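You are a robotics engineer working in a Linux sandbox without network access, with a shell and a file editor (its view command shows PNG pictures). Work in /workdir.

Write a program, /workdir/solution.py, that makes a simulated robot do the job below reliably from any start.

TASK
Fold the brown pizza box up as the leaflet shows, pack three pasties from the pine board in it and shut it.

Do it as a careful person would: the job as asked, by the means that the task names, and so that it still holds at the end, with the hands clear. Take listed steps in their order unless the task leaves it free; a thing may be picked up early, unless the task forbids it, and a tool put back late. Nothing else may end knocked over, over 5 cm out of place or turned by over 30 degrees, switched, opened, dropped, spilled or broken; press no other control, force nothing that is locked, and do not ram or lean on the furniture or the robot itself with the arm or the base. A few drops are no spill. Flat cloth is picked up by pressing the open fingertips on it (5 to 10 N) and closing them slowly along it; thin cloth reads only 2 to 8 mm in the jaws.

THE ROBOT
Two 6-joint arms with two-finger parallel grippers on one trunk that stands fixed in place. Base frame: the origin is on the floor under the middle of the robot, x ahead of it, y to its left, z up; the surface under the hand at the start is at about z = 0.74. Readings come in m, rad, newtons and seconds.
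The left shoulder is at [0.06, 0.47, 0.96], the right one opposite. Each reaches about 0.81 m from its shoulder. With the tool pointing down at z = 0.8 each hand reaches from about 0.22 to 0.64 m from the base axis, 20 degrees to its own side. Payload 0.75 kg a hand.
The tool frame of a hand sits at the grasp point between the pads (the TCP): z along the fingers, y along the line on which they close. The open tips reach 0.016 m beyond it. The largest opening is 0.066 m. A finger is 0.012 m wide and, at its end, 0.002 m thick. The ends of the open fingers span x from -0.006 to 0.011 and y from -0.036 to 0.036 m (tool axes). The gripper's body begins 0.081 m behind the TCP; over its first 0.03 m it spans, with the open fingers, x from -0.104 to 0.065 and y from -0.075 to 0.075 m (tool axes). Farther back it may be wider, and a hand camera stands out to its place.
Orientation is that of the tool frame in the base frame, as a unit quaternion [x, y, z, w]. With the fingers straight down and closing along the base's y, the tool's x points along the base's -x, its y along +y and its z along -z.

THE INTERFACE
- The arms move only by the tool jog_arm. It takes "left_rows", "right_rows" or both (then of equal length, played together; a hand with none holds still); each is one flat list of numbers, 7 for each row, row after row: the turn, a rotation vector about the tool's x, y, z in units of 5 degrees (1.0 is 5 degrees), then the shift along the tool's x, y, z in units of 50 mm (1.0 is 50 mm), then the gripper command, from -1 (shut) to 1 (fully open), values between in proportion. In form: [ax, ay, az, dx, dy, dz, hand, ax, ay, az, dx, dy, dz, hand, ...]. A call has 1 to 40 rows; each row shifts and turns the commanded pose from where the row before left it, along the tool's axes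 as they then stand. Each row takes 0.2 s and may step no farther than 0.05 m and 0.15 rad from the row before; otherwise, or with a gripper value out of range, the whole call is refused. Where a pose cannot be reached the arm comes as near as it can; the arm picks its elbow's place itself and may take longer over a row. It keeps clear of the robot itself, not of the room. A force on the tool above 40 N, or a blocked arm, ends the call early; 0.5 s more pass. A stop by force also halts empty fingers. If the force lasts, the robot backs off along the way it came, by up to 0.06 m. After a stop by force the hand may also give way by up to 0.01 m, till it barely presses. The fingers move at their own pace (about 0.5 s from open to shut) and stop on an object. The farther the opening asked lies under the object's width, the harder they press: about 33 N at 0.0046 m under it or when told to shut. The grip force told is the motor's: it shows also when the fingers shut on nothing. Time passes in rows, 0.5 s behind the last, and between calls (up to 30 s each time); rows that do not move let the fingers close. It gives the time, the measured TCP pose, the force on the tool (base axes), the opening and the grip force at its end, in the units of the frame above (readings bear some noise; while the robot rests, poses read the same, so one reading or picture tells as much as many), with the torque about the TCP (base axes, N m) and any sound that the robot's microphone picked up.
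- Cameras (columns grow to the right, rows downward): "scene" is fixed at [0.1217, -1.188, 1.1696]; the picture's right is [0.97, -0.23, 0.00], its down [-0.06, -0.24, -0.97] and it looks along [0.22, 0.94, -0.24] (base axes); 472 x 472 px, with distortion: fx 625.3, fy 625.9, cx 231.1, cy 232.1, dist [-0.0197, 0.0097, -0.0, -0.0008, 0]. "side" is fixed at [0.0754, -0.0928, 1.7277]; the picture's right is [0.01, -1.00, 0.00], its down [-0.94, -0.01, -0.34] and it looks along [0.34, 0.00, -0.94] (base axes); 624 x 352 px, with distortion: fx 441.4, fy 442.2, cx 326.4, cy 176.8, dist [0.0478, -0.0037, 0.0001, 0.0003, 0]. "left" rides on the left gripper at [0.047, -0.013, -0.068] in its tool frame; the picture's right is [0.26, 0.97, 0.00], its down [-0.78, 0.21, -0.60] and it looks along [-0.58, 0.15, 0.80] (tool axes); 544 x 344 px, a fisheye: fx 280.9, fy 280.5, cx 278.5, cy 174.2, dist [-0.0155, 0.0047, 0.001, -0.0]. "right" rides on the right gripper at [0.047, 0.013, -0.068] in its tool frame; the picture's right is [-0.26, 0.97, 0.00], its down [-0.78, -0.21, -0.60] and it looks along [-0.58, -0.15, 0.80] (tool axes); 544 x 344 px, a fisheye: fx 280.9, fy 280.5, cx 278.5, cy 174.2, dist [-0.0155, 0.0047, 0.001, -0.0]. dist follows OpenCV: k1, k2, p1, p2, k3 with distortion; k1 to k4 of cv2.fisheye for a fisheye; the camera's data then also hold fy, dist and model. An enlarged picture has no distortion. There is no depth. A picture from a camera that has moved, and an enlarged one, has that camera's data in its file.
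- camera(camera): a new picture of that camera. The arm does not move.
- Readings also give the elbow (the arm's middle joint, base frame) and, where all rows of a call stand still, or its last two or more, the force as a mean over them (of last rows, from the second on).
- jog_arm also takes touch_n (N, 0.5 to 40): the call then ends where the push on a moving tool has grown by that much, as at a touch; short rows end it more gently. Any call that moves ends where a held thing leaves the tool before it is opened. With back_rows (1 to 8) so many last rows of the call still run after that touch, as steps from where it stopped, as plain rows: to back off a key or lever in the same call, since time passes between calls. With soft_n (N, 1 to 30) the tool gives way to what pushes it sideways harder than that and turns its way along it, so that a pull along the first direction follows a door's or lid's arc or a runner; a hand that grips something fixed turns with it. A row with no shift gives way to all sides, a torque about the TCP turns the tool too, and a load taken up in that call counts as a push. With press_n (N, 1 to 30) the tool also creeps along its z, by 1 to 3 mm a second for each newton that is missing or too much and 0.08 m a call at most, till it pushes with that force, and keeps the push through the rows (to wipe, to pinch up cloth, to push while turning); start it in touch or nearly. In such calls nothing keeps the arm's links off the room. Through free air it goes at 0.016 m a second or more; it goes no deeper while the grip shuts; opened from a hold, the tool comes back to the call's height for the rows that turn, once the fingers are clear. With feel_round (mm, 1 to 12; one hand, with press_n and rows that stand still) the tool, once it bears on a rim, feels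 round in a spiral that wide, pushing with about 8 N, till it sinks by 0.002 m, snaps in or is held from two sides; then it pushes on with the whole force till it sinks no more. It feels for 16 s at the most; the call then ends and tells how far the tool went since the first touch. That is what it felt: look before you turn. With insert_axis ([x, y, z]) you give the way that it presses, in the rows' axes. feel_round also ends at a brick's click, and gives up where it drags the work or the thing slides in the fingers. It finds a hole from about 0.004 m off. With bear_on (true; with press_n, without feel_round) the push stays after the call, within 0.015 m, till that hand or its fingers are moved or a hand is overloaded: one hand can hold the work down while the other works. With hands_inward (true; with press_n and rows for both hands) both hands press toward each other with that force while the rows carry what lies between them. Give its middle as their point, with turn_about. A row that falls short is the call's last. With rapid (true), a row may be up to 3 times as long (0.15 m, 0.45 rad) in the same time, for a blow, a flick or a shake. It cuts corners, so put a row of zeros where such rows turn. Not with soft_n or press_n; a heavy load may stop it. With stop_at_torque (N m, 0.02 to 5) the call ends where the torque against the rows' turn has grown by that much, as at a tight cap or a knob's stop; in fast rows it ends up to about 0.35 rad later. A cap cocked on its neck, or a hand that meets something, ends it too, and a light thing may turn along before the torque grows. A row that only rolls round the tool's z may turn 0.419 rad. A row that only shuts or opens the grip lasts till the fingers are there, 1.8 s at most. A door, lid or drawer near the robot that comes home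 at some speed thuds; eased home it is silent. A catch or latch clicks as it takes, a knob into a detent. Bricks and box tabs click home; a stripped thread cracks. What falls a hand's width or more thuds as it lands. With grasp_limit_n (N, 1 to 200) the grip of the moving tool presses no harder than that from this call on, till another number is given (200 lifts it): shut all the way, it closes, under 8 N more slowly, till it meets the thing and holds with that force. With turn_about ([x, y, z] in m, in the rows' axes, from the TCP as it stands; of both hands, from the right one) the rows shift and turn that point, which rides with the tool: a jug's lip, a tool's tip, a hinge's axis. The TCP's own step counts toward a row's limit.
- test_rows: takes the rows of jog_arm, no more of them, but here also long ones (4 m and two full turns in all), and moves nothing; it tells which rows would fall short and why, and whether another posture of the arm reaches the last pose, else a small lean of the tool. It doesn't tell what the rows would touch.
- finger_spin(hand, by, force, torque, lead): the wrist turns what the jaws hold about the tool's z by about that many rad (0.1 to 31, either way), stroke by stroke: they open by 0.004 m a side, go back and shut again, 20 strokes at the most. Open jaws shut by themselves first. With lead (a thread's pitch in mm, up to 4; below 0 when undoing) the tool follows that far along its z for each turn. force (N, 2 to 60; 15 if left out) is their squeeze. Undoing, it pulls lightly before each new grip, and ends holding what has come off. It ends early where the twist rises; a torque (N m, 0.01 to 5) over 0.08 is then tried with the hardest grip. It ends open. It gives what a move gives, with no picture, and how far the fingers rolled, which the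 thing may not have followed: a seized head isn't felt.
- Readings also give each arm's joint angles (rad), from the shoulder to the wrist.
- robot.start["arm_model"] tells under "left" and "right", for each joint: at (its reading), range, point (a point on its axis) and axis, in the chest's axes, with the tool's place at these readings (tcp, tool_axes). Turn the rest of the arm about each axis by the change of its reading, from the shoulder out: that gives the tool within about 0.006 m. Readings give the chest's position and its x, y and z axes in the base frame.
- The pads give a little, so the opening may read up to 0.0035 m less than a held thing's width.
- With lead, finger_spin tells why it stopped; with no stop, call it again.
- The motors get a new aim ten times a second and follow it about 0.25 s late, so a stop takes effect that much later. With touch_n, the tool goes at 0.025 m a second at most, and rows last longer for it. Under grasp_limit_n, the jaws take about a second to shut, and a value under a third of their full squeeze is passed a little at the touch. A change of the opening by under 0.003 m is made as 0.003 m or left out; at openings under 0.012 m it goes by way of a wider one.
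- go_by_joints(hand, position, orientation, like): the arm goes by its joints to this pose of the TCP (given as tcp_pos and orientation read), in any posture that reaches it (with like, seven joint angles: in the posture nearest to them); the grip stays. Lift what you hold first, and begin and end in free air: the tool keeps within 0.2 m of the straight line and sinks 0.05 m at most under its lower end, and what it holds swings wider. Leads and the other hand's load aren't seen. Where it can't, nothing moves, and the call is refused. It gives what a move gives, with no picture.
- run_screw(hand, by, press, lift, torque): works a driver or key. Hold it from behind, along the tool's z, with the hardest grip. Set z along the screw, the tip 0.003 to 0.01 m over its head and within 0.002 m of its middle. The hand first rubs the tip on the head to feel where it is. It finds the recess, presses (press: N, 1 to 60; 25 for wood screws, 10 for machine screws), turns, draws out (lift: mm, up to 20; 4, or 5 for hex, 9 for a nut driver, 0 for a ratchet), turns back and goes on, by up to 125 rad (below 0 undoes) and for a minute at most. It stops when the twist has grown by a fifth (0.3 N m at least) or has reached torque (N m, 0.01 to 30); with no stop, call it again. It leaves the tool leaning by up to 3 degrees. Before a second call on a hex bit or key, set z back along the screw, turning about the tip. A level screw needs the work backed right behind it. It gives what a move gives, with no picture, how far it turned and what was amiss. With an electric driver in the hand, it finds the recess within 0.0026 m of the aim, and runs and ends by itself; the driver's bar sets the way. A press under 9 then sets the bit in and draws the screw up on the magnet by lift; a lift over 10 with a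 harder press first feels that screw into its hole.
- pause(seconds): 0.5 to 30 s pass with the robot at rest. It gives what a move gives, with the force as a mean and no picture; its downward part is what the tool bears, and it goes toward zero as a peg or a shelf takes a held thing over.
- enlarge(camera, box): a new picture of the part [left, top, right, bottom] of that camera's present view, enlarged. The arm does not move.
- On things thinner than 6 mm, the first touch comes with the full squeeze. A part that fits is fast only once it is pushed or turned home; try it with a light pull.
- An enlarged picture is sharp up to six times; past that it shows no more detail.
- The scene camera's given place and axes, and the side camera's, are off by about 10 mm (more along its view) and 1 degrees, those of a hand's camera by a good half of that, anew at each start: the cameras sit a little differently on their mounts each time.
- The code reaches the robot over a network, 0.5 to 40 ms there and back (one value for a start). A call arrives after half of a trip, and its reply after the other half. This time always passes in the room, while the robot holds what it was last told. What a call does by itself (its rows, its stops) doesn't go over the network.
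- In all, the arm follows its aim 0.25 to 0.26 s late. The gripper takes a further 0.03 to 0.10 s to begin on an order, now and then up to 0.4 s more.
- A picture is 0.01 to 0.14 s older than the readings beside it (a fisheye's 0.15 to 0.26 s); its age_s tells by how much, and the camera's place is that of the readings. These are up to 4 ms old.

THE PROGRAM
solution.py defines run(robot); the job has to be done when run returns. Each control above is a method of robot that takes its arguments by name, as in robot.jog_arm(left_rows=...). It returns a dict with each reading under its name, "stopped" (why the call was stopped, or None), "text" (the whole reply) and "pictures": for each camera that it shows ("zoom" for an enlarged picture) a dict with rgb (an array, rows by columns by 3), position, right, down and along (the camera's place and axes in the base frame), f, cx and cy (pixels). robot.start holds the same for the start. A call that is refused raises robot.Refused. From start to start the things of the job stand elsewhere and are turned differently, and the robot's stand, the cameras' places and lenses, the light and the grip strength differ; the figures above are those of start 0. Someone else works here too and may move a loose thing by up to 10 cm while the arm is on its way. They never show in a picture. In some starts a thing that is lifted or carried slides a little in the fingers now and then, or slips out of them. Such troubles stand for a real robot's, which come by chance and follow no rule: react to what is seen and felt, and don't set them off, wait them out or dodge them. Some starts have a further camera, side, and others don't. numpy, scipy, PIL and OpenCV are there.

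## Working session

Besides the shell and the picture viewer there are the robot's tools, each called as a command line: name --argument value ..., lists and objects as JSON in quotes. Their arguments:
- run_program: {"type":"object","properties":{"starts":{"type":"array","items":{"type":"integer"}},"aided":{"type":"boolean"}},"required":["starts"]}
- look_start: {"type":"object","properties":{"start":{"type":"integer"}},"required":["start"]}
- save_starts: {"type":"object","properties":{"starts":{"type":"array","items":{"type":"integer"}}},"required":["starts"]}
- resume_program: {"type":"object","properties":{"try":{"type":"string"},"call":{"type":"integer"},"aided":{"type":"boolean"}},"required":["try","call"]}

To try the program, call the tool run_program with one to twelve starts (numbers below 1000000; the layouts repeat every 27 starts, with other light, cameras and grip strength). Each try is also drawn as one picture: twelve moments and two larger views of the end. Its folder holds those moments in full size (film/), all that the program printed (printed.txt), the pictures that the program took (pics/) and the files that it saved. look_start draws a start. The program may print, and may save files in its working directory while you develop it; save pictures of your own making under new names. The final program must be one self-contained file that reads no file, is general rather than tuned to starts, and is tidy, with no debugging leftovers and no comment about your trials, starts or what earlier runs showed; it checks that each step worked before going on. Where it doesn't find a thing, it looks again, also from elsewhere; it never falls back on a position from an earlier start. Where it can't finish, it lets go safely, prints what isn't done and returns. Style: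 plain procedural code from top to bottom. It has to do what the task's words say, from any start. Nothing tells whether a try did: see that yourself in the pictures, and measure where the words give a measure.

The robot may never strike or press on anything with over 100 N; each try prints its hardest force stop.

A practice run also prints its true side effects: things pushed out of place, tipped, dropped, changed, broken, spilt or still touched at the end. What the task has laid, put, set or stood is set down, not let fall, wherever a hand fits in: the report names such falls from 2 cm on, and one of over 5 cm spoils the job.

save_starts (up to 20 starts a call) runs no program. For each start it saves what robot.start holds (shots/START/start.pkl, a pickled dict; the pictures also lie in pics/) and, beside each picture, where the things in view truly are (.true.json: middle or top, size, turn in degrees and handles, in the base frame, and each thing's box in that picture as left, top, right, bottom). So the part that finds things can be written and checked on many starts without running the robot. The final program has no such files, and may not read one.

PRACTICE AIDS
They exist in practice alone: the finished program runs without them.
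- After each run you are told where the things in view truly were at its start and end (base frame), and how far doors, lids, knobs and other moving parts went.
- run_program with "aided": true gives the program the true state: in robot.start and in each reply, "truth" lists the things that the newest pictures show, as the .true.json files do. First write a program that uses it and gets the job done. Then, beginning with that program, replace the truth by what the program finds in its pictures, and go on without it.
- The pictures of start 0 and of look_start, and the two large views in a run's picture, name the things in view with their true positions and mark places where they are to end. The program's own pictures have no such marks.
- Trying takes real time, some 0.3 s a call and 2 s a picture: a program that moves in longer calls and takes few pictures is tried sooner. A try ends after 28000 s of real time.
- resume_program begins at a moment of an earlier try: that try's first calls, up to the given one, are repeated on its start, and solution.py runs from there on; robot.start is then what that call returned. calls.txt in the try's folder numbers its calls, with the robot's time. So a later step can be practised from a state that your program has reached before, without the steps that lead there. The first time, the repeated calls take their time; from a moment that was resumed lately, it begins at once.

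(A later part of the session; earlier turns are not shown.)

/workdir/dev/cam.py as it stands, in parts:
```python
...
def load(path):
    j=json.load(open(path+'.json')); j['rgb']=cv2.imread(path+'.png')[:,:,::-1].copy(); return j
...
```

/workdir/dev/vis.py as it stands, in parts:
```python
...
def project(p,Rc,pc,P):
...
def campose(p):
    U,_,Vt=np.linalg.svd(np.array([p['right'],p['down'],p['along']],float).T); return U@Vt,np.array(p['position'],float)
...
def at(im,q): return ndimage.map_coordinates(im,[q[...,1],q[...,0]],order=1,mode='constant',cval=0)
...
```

View /workdir/t.png

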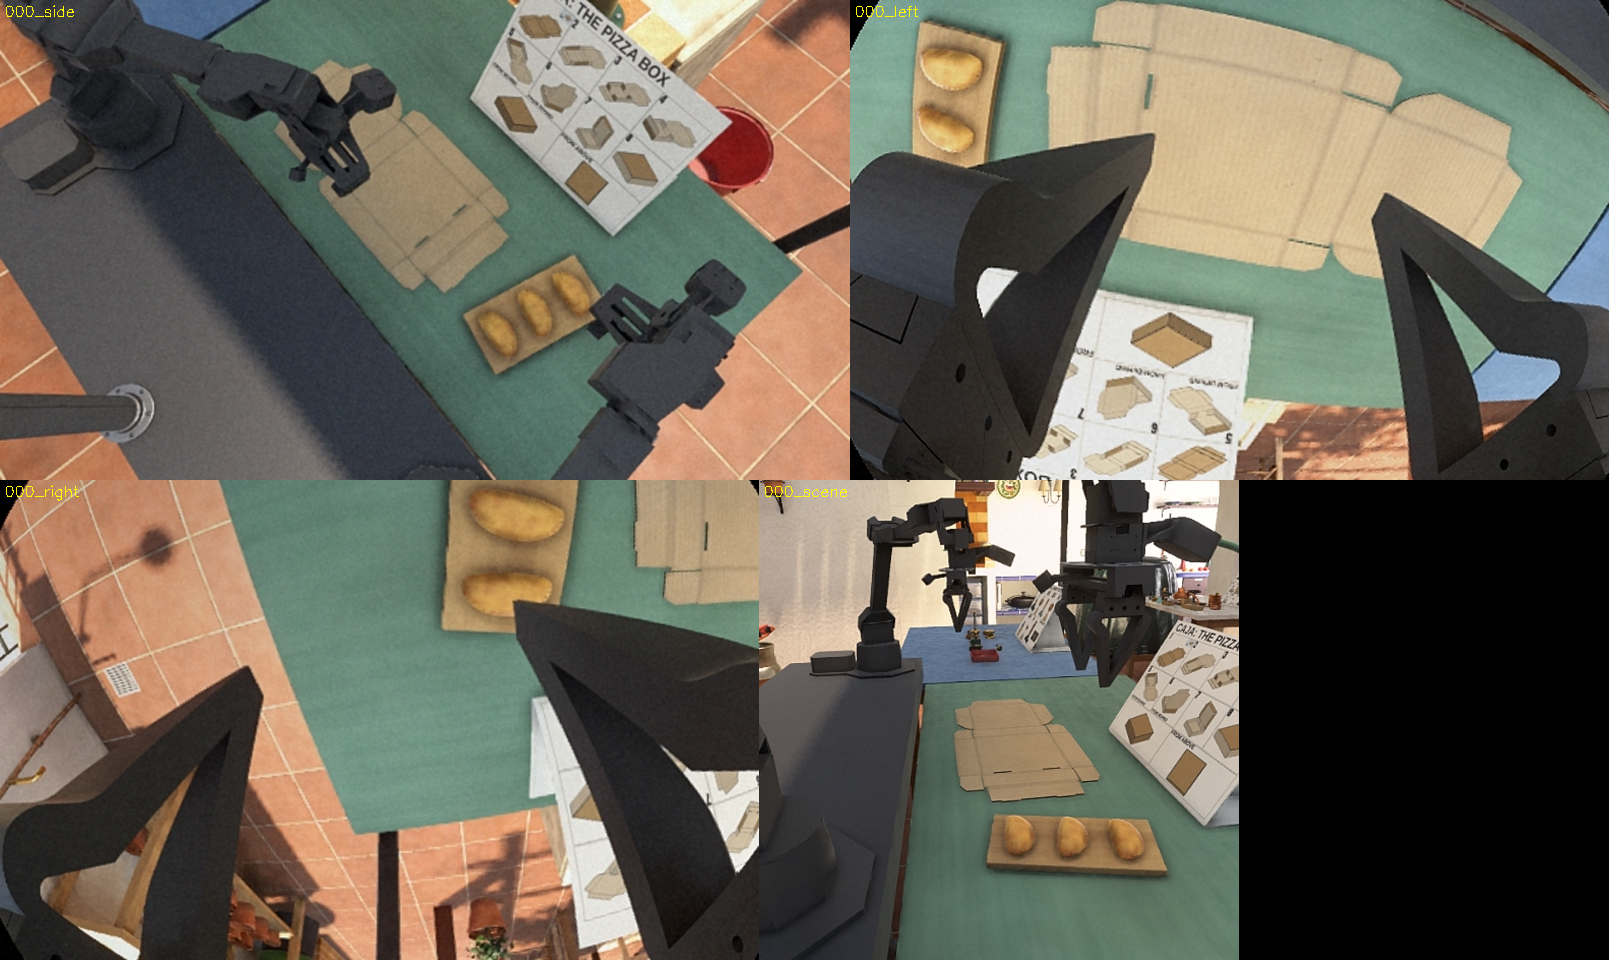

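```bash
cd /workdir; cat > dev/f1.py <<'E'
import sys,pickle; sys.path.insert(0,'dev')
from vis import *
ims=[]
for h in ('left','right'):
  row=[]
  for s in (8,12,3,5):
    st=pickle.load(open(f'shots/{s}/start.pkl','rb')); p=st['pictures'][h]
    R=Rot.from_quat(st[h+'_orientation']).as_matrix(); t=np.array(st[h+'_tcp_pos']); Rc,pc=campose(p)
    M=(R.T@Rc,R.T@(pc-t)); print(s,h,(M[1]*1e3).round(1),Rot.from_matrix(M[0]).as_euler('xyz',degrees=True).round(2),st[h+'_width'],p['f'],p['cx'],p['cy'])
    for f in (-1,1):
        P=np.array([[x,f*y,16] for x in (-3.5,8.5) for y in (33,35)])/1000
        q=project(p,*M,P); c=q.mean(0).round().astype(int); k=4; r=45
        im=cv2.resize(p['rgb'][c[1]-r:c[1]+r,c[0]-r:c[0]+r,::-1].copy(),None,fx=k,fy=k,interpolation=cv2.INTER_CUBIC)
        im=(255*(im/255.)**0.6).astype(np.uint8)
        for a in q: cv2.circle(im,tuple(((a-c+r+.5)*k).astype(int).tolist()),2,(0,0,255),-1)
        row.append(im)
  ims+=[np.hstack(row[:4]),np.hstack(row[4:])]
cv2.imwrite('t.png',np.vstack(ims))
import json
print(sorted(set(round(t['centre'][2],4) for s in range(40) for t in json.load(open(f'shots/{s}/pics/000_left.true.json')) if t['name']=='pizza box')))
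E
python3 dev/f1.py; head -c 900 shots/8/pics/000_left.true.json
```

```text
8 left [ 47.6 -12.4 -67.9] [-36.54  -0.    75.18] 0.0659 280.9 278.5 174.2
12 left [ 48.2 -12.9 -68.2] [-3.665e+01  5.000e-02  7.506e+01] 0.0659 280.9 278.5 174.2
3 left [ 47.3 -12.4 -68.5] [-36.57  -0.    75.2 ] 0.0661 280.9 278.5 174.2
5 left [ 47.7 -12.3 -68.3] [-3.673e+01 -2.000e-02  7.507e+01] 0.066 280.9 278.5 174.2
8 right [ 47.4  12.3 -68. ] [-3.6560e+01  6.0000e-02  1.0492e+02] 0.0659 280.9 278.5 174.2
12 right [ 47.2  12.7 -68.2] [-3.6590e+01  6.0000e-02  1.0485e+02] 0.0659 280.9 278.5 174.2
3 right [ 47.2  12.1 -68.5] [-36.65   0.11 104.86] 0.0661 280.9 278.5 174.2
5 right [ 47.6  12.3 -68.3] [-3.6690e+01  6.0000e-02  1.0485e+02] 0.066 280.9 278.5 174.2
{"time_s": 0.0, "things": [{"name": "brown pizza box", "centre": [0.404, 0.031, 0.741], "size": [0.183, 0.193, 0.003], "yaw": 1.0, "tilt": 0, "foot_top_z": [0.74, 0.743], "box": [202, 37, 359, 172]}, {"name": "pasty", "centre": [0.43, -0.31, 0.764], "size": [0.094, 0.046, 0.024], "yaw": -107.0, "tilt": 0, "foot_top_z": [0.752, 0.775], "box": [43, 66, 94, 115]}, {"name": "brown pizza box inside", "top": [0.404, 0.033, 0.743], "size": [0.156, 0.156], "yaw": 1.0}, {"name": "pasty", "centre": [0.508, -0.326, 0.764], "size": [0.094, 0.046, 0.024], "yaw": -99.0, "tilt": 0, "foot_top_z": [0.752, 0.775]}, {"name": "pasty", "centre": [0.352, -0.294, 0.764], "size": [0.094, 0.046, 0.024], "yaw": -96.0, "tilt": 0, "foot_top_z": [0.752, 0.775], "box": [42, 21, 101, 75]}, {"name": "brown pizza box left side", "centre": [0.289, 0.029, 0.741], "moves": "turns", "axis": [-0.02, 1.0, 0.0], "pivot": [0.31Traceback (most recent call last):
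  File "/workdir/dev/f1.py", line 20, in <module>
    print(sorted(set(round(t['centre'][2],4) for s in range(40) for t in json.load(open(f'shots/{s}/pics/000_left.true.json')) if t['name']=='pizza box')))
                 ~~~^^^^^^^^^^^^^^^^^^^^^^^^^^^^^^^^^^^^^^^^^^^^^^^^^^^^^^^^^^^^^^^^^^^^^^^^^^^^^^^^^^^^^^^^^^^^^^^^^^^^^^^^^^^^^^^^^^^^^^^^^^^^^^^^^^^^^
  File "/workdir/dev/f1.py", line 20, in <genexpr>
    print(sorted(set(round(t['centre'][2],4) for s in range(40) for t in json.load(open(f'shots/{s}/pics/000_left.true.json')) if t['name']=='pizza box')))
                                                                                                                                  ~^^^^^^^^
TypeError: string indices must be integers, not 'str'
```

View /workdir/t.png

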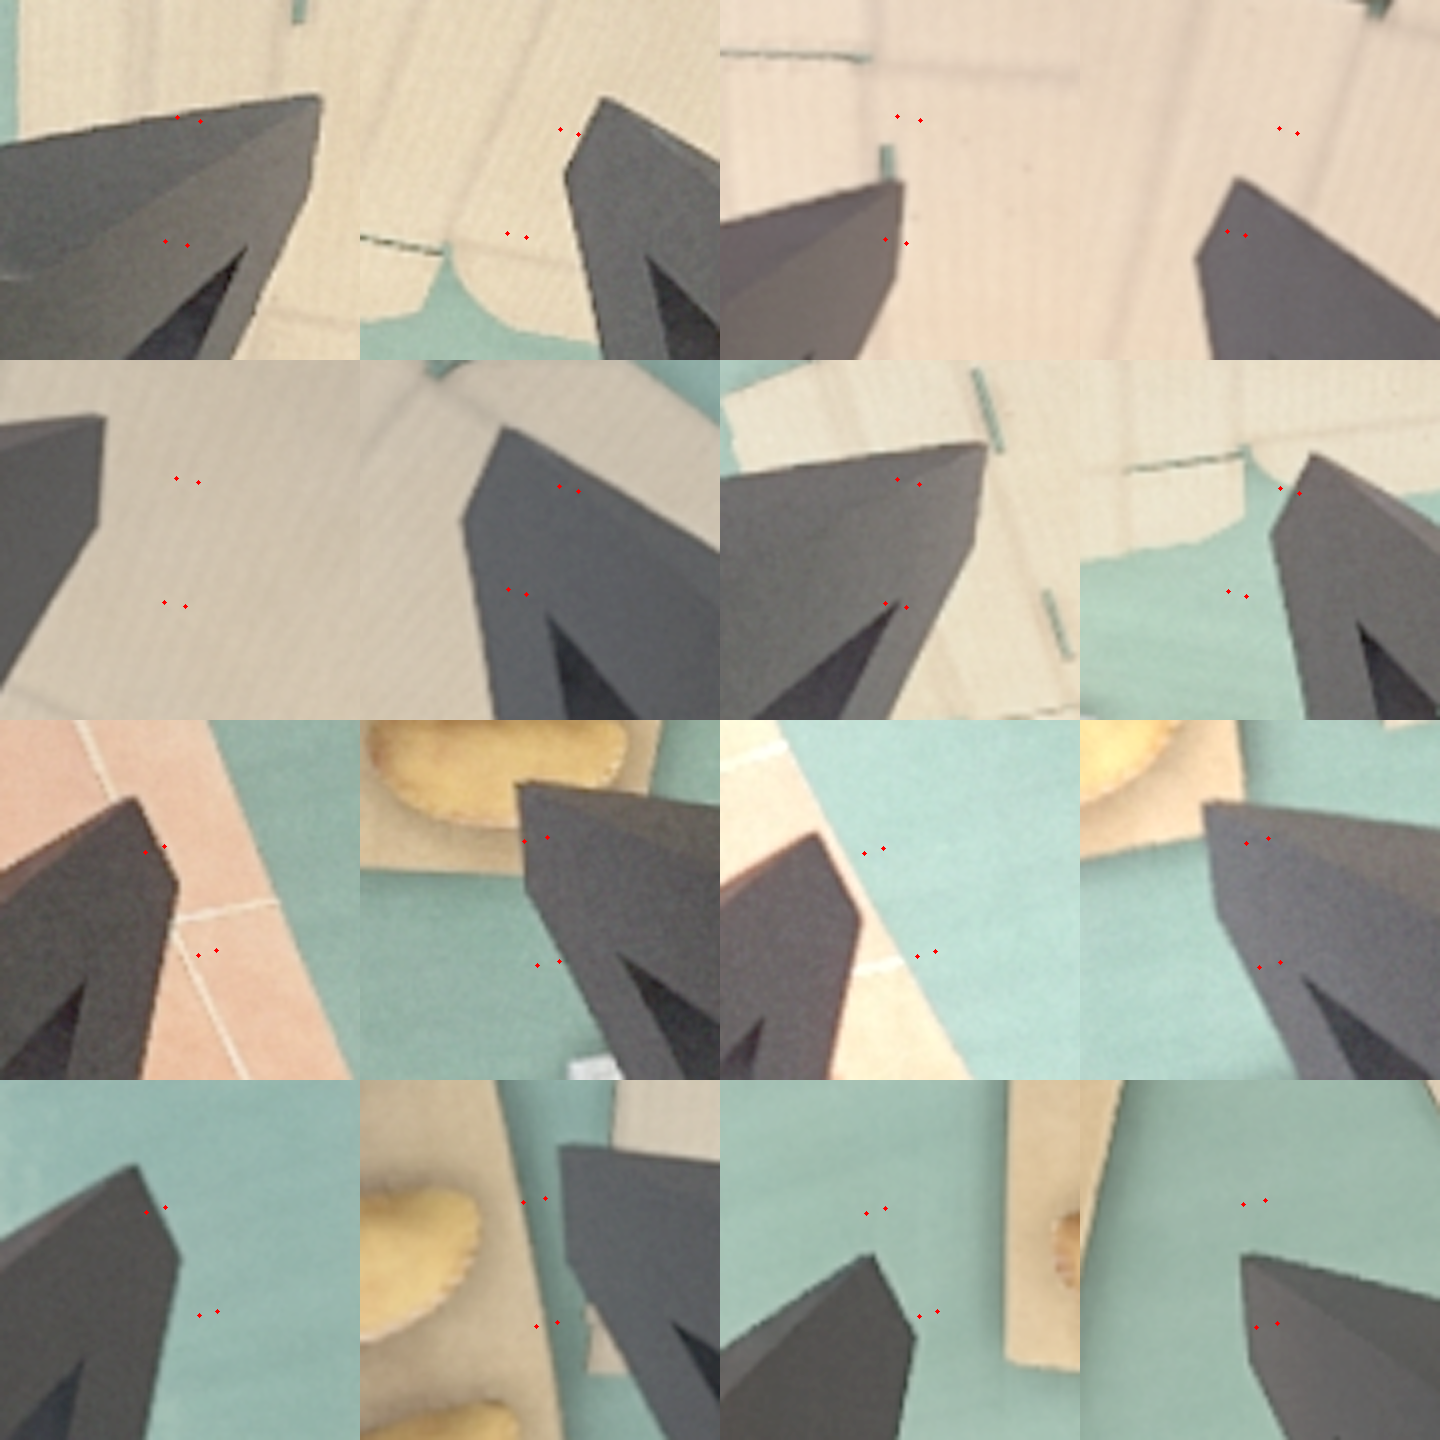

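```bash
cd /workdir; cat > dev/f2.py <<'E'
import sys,pickle,json; sys.path.insert(0,'dev')
from vis import *
from scipy.optimize import least_squares
from scipy.sparse import lil_matrix
np.set_printoptions(linewidth=200,suppress=True,precision=2)
print(sorted(set(tuple(t['foot_top_z']) for s in range(40) for t in json.load(open(f'shots/{s}/pics/000_left.true.json'))['things'] if t['name']=='brown pizza box')))
# model: for the finger on the camera's side (0) and the other (1): A,B,C,D with y outward from the pad
FM=np.array([[[-12,4,-9],[-2.3,0,16],[7.3,0,16],[17,2.5,-9]]]*2,float)
def fpts(FM,h,w):
    s=-1 if h=='left' else 1; P=[];T=[];E=[]
    for k,sy in enumerate((s,-s)):
        Q=(FM[k]+[0,w*500,0])*[1,sy,1]/1000
        for e,(i,j,ts) in enumerate(((1,0,np.linspace(.12,1,8)),(1,2,np.linspace(.15,.85,8)),(2,3,np.linspace(.1,1,8)))):
            for t in ts: P.append(Q[i]+t*(Q[j]-Q[i])); T.append((Q[j]-Q[i])*1e-3); E.append(np.r_[Q.mean(0)])
    return np.array(P),np.array(T),np.array(E)
def pose(d,x): return Rot.from_rotvec(x[3:]).as_matrix()@d['M'][0],d['M'][1]+x[:3]
def edges(d,x,FM):
    P,T,E=fpts(FM,d['h'],d['w']); M=pose(d,x); q=project(d['p'],*M,P); t=project(d['p'],*M,P+T)-q; n=np.c_[t[:,1],-t[:,0]]; n/=np.linalg.norm(n,axis=1)[:,None]
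    n*=np.sign(((q-project(d['p'],*M,E))*n).sum(1))[:,None]
    return P,q,n
def find(d,x,FM,reach):
    P,q,n=edges(d,x,FM); s=np.arange(-reach-1,reach+1.01,0.5)
    g=at(d['g'],q[:,None]+s[None,:,None]*n[:,None]); dg=g[:,2:]-g[:,:-2]; j=np.clip(np.argmax(dg,1),1,dg.shape[1]-2); i=np.arange(len(q))
    l,c,r=dg[i,j-1],dg[i,j],dg[i,j+1]; off=s[1:-1][j]+0.5*np.clip(0.5*(l-r)/np.minimum(l-2*c+r,-1e-3),-1,1)
    d['tgt']=q+off[:,None]*n; d['n']=n; d['ok']=c>6
D=[]
for s in range(40):
  st=pickle.load(open(f'shots/{s}/start.pkl','rb'))
  for h in ('left','right'):
    p=st['pictures'][h]; R=Rot.from_quat(st[h+'_orientation']).as_matrix(); t=np.array(st[h+'_tcp_pos']); Rc,pc=campose(p)
    d=dict(s=s,h=h,p=p,w=0.066,M=(R.T@Rc,R.T@(pc-t)),g=cv2.GaussianBlur(p['rgb'].astype(np.float32).mean(2),(0,0),0.7))
    lg=np.log(cv2.GaussianBlur(d['g'],(0,0),1.2)+20)
    P,q,n=edges(d,np.zeros(6),FM)
    G=np.stack(np.meshgrid(*[np.arange(-16,16.1,k) for k in (1,1,1)]),-1).reshape(-1,3)/1000
    Q=project(p,*d['M'],(P[None,::2]-G[:,None]).reshape(-1,3)).reshape(len(G),-1,2)
    sc=np.minimum(at(lg,Q+2.5*n[::2])-at(lg,Q-2.5*n[::2]),0.5).mean(1); d['x']=np.r_[G[np.argmax(sc)],0,0,0]; d['sc']=sc.max()
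    D.append(d)
print(np.sort([d['sc'] for d in D]))
sg=np.repeat([.006,.009],3)
def mk(y):
    F=FM0.copy(); F[:,0,:2]+=y[:4].reshape(2,2); F[:,3,:2]+=y[4:8].reshape(2,2); F[:,1,0]-=y[8]; F[:,2,0]+=y[8]; F[0,1:3,2]+=y[9]; F[1,1:3,2]-=y[9]; return F
FM0=FM.copy(); y=np.zeros(10)
for reach in (6,4,2.5,2):
    for d in D: find(d,d['x'],FM,reach)
    def f(z):
        F=mk(z[:10]); o=[z[:10]/3]; Ps={h:fpts(F,h,0.066)[0] for h in ('left','right')}
        for i,d in enumerate(D):
            x=z[10+6*i:16+6*i]*sg; r=((project(d['p'],*pose(d,x),Ps[d['h']])-d['tgt'])*d['n']).sum(1)*d['ok']
            o+=[r/np.sqrt(1+abs(r)/0.7)/0.4,x/sg]
        return np.concatenate(o)
    Sp=lil_matrix((10+54*len(D),10+6*len(D))); Sp[:,:10]=1
    for i in range(len(D)): Sp[10+54*i:64+54*i,10+6*i:16+6*i]=1
    o=least_squares(f,np.r_[y,np.concatenate([d['x']/sg for d in D])],jac_sparsity=Sp,max_nfev=15); y=o.x[:10]; FM=mk(y)
    for i,d in enumerate(D): d['x']=o.x[10+6*i:16+6*i]*sg
    r=o.fun[10:].reshape(-1,54)[:,:48]*0.4
    print(reach,np.sqrt((r**2).mean()),np.sort(np.sqrt((r**2).mean(1)))[-5:])
print(FM.round(2).tolist()); print(r.mean(0).reshape(6,8))
X=np.array([d['x'] for d in D])*[1e3,1e3,1e3,57.3,57.3,57.3]
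for k in (0,1): print(X[k::2].mean(0),X[k::2].std(0))
for d,x in zip(D,X):
    if d['s'] in (8,12): print(d['s'],d['h'],x)
E
time python3 dev/f2.py; python3 dev/cal2.py | grep -A1 ' all '
```

```text
[(0.74, 0.743)]
[0.4  0.41 0.41 0.41 0.42 0.42 0.43 0.43 0.43 0.43 0.43 0.44 0.44 0.44 0.44 0.44 0.44 0.44 0.44 0.44 0.44 0.44 0.44 0.45 0.45 0.45 0.45 0.45 0.45 0.45 0.45 0.45 0.45 0.45 0.46 0.46 0.46 0.46 0.46
 0.46 0.46 0.46 0.46 0.46 0.46 0.46 0.46 0.46 0.46 0.46 0.46 0.46 0.47 0.47 0.47 0.47 0.47 0.47 0.47 0.47 0.47 0.48 0.48 0.48 0.48 0.48 0.48 0.48 0.48 0.48 0.48 0.48 0.48 0.49 0.49 0.49 0.49 0.49
 0.49 0.49]
6 0.20026295498130292 [0.37 0.38 0.44 0.46 0.52]
4 0.17390631857854236 [0.29 0.31 0.37 0.47 0.54]
2.5 0.16482420087824623 [0.23 0.28 0.29 0.39 0.51]
2 0.16489069928861877 [0.22 0.28 0.29 0.38 0.5 ]
[[[-11.63, 2.33, -9.0], [-2.7, 0.0, 16.39], [7.7, 0.0, 16.39], [12.43, 12.08, -9.0]], [[-11.05, 2.18, -9.0], [-2.7, 0.0, 15.61], [7.7, 0.0, 15.61], [12.31, 11.91, -9.0]]]
[[-0.13 -0.14 -0.14 -0.08 -0.02  0.03  0.03  0.08]
 [-0.02 -0.04  0.01  0.02  0.02  0.03  0.06  0.1 ]
 [-0.06 -0.08 -0.04 -0.03 -0.01  0.01 -0.    0.04]
 [ 0.09  0.08  0.05  0.06  0.02  0.   -0.02 -0.07]
 [-0.03 -0.02 -0.02 -0.01 -0.02 -0.02 -0.01 -0.02]
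 [ 0.1   0.05  0.02  0.01  0.02 -0.01 -0.01 -0.02]]
[-0.18  0.64 -2.59 -0.08  0.01  0.12] [4.16 3.86 5.8  0.3  0.24 0.33]
[-1.74  0.06 -0.95 -0.07 -0.08 -0.07] [5.21 3.43 5.11 0.29 0.28 0.37]
8 left [ -1.    -8.02 -11.85   0.25   0.18   0.22]
8 right [-5.58  0.22  0.19  0.2  -0.62 -0.4 ]
12 left [ 5.29  1.12 -2.04 -0.04  0.24  0.08]
12 right [-6.26  3.48  1.9  -0.32  0.12  0.29]
8 right all chi2 28 rms [1.7 1.8 1.4] [0.27, 0.54, 0.17]
    dq [ 0.2  0.2 -0.7 -0.4 -1.2 -3. ] mount [-4.6  0.5  0.7] [ 0.1 -0.8 -0.2] g [ 0.  -0.2  1.5  1.2 -0.1 -0. ] z [ 0.4 -0.2 -0.2 -0.1 -0.3  0.2] b [-6.4 -1.1 -1.9] gs [ 0.   0.1 -0.5 -0.5 -0.2  0.3]
--
8 left all chi2 119 rms [1.3 2.1 1.1] [0.22, 0.29, 0.18]
    dq [ 0.2 -0.   0.2 -1.6 -2.3 -0.4] mount [ -0.7  -8.1 -11.9] [0.2 0.4 0.1] g [-0.  -0.2  1.1  0.7 -1.2 -0. ] z [-0.4 -0.2 -0.6 -0.1 -0.2 -0.9] b [-6.9 -2.  -0.2] gs [-0.  -0.   0.2 -1.3  0.4 -0.9]
--
12 right all chi2 66 rms [3.3 4.7 1.3] [0.42, 0.73, 0.43]
    dq [ 0.8  0.1  0.1 -2.3 -2.7  1.1] mount [-4.6  4.3  2.1] [-0.2 -0.  -0. ] g [-0.   0.1  0.  -2.4  1.  -0. ] z [ 0.4 -0.5 -0.8 -0.7 -0.2 -1.2] b [-7.1  0.9 -0.3] gs [ 0.   0.1  0.1  0.6 -0.5 -0.5]
--
12 left all chi2 166 rms [1.6 3.3 2.9] [0.41, 0.35, 0.34]
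    dq [-0.9  0.2 -0.7  3.6 -2.4  0.2] mount [8.8 0.3 0.1] [ 0.1 -0.  -0. ] g [ 0.  -0.6  2.  10.3 -0.3 -0. ] z [ 0.1  0.9  1.1 -0.   0.1  0.5] b [-9.1  3.   3.1] gs [-0.   0.1 -0.5  0.4 -0.2  0.9]
real	0m16.677s
user	0m24.352s
sys	0m0.464s
```

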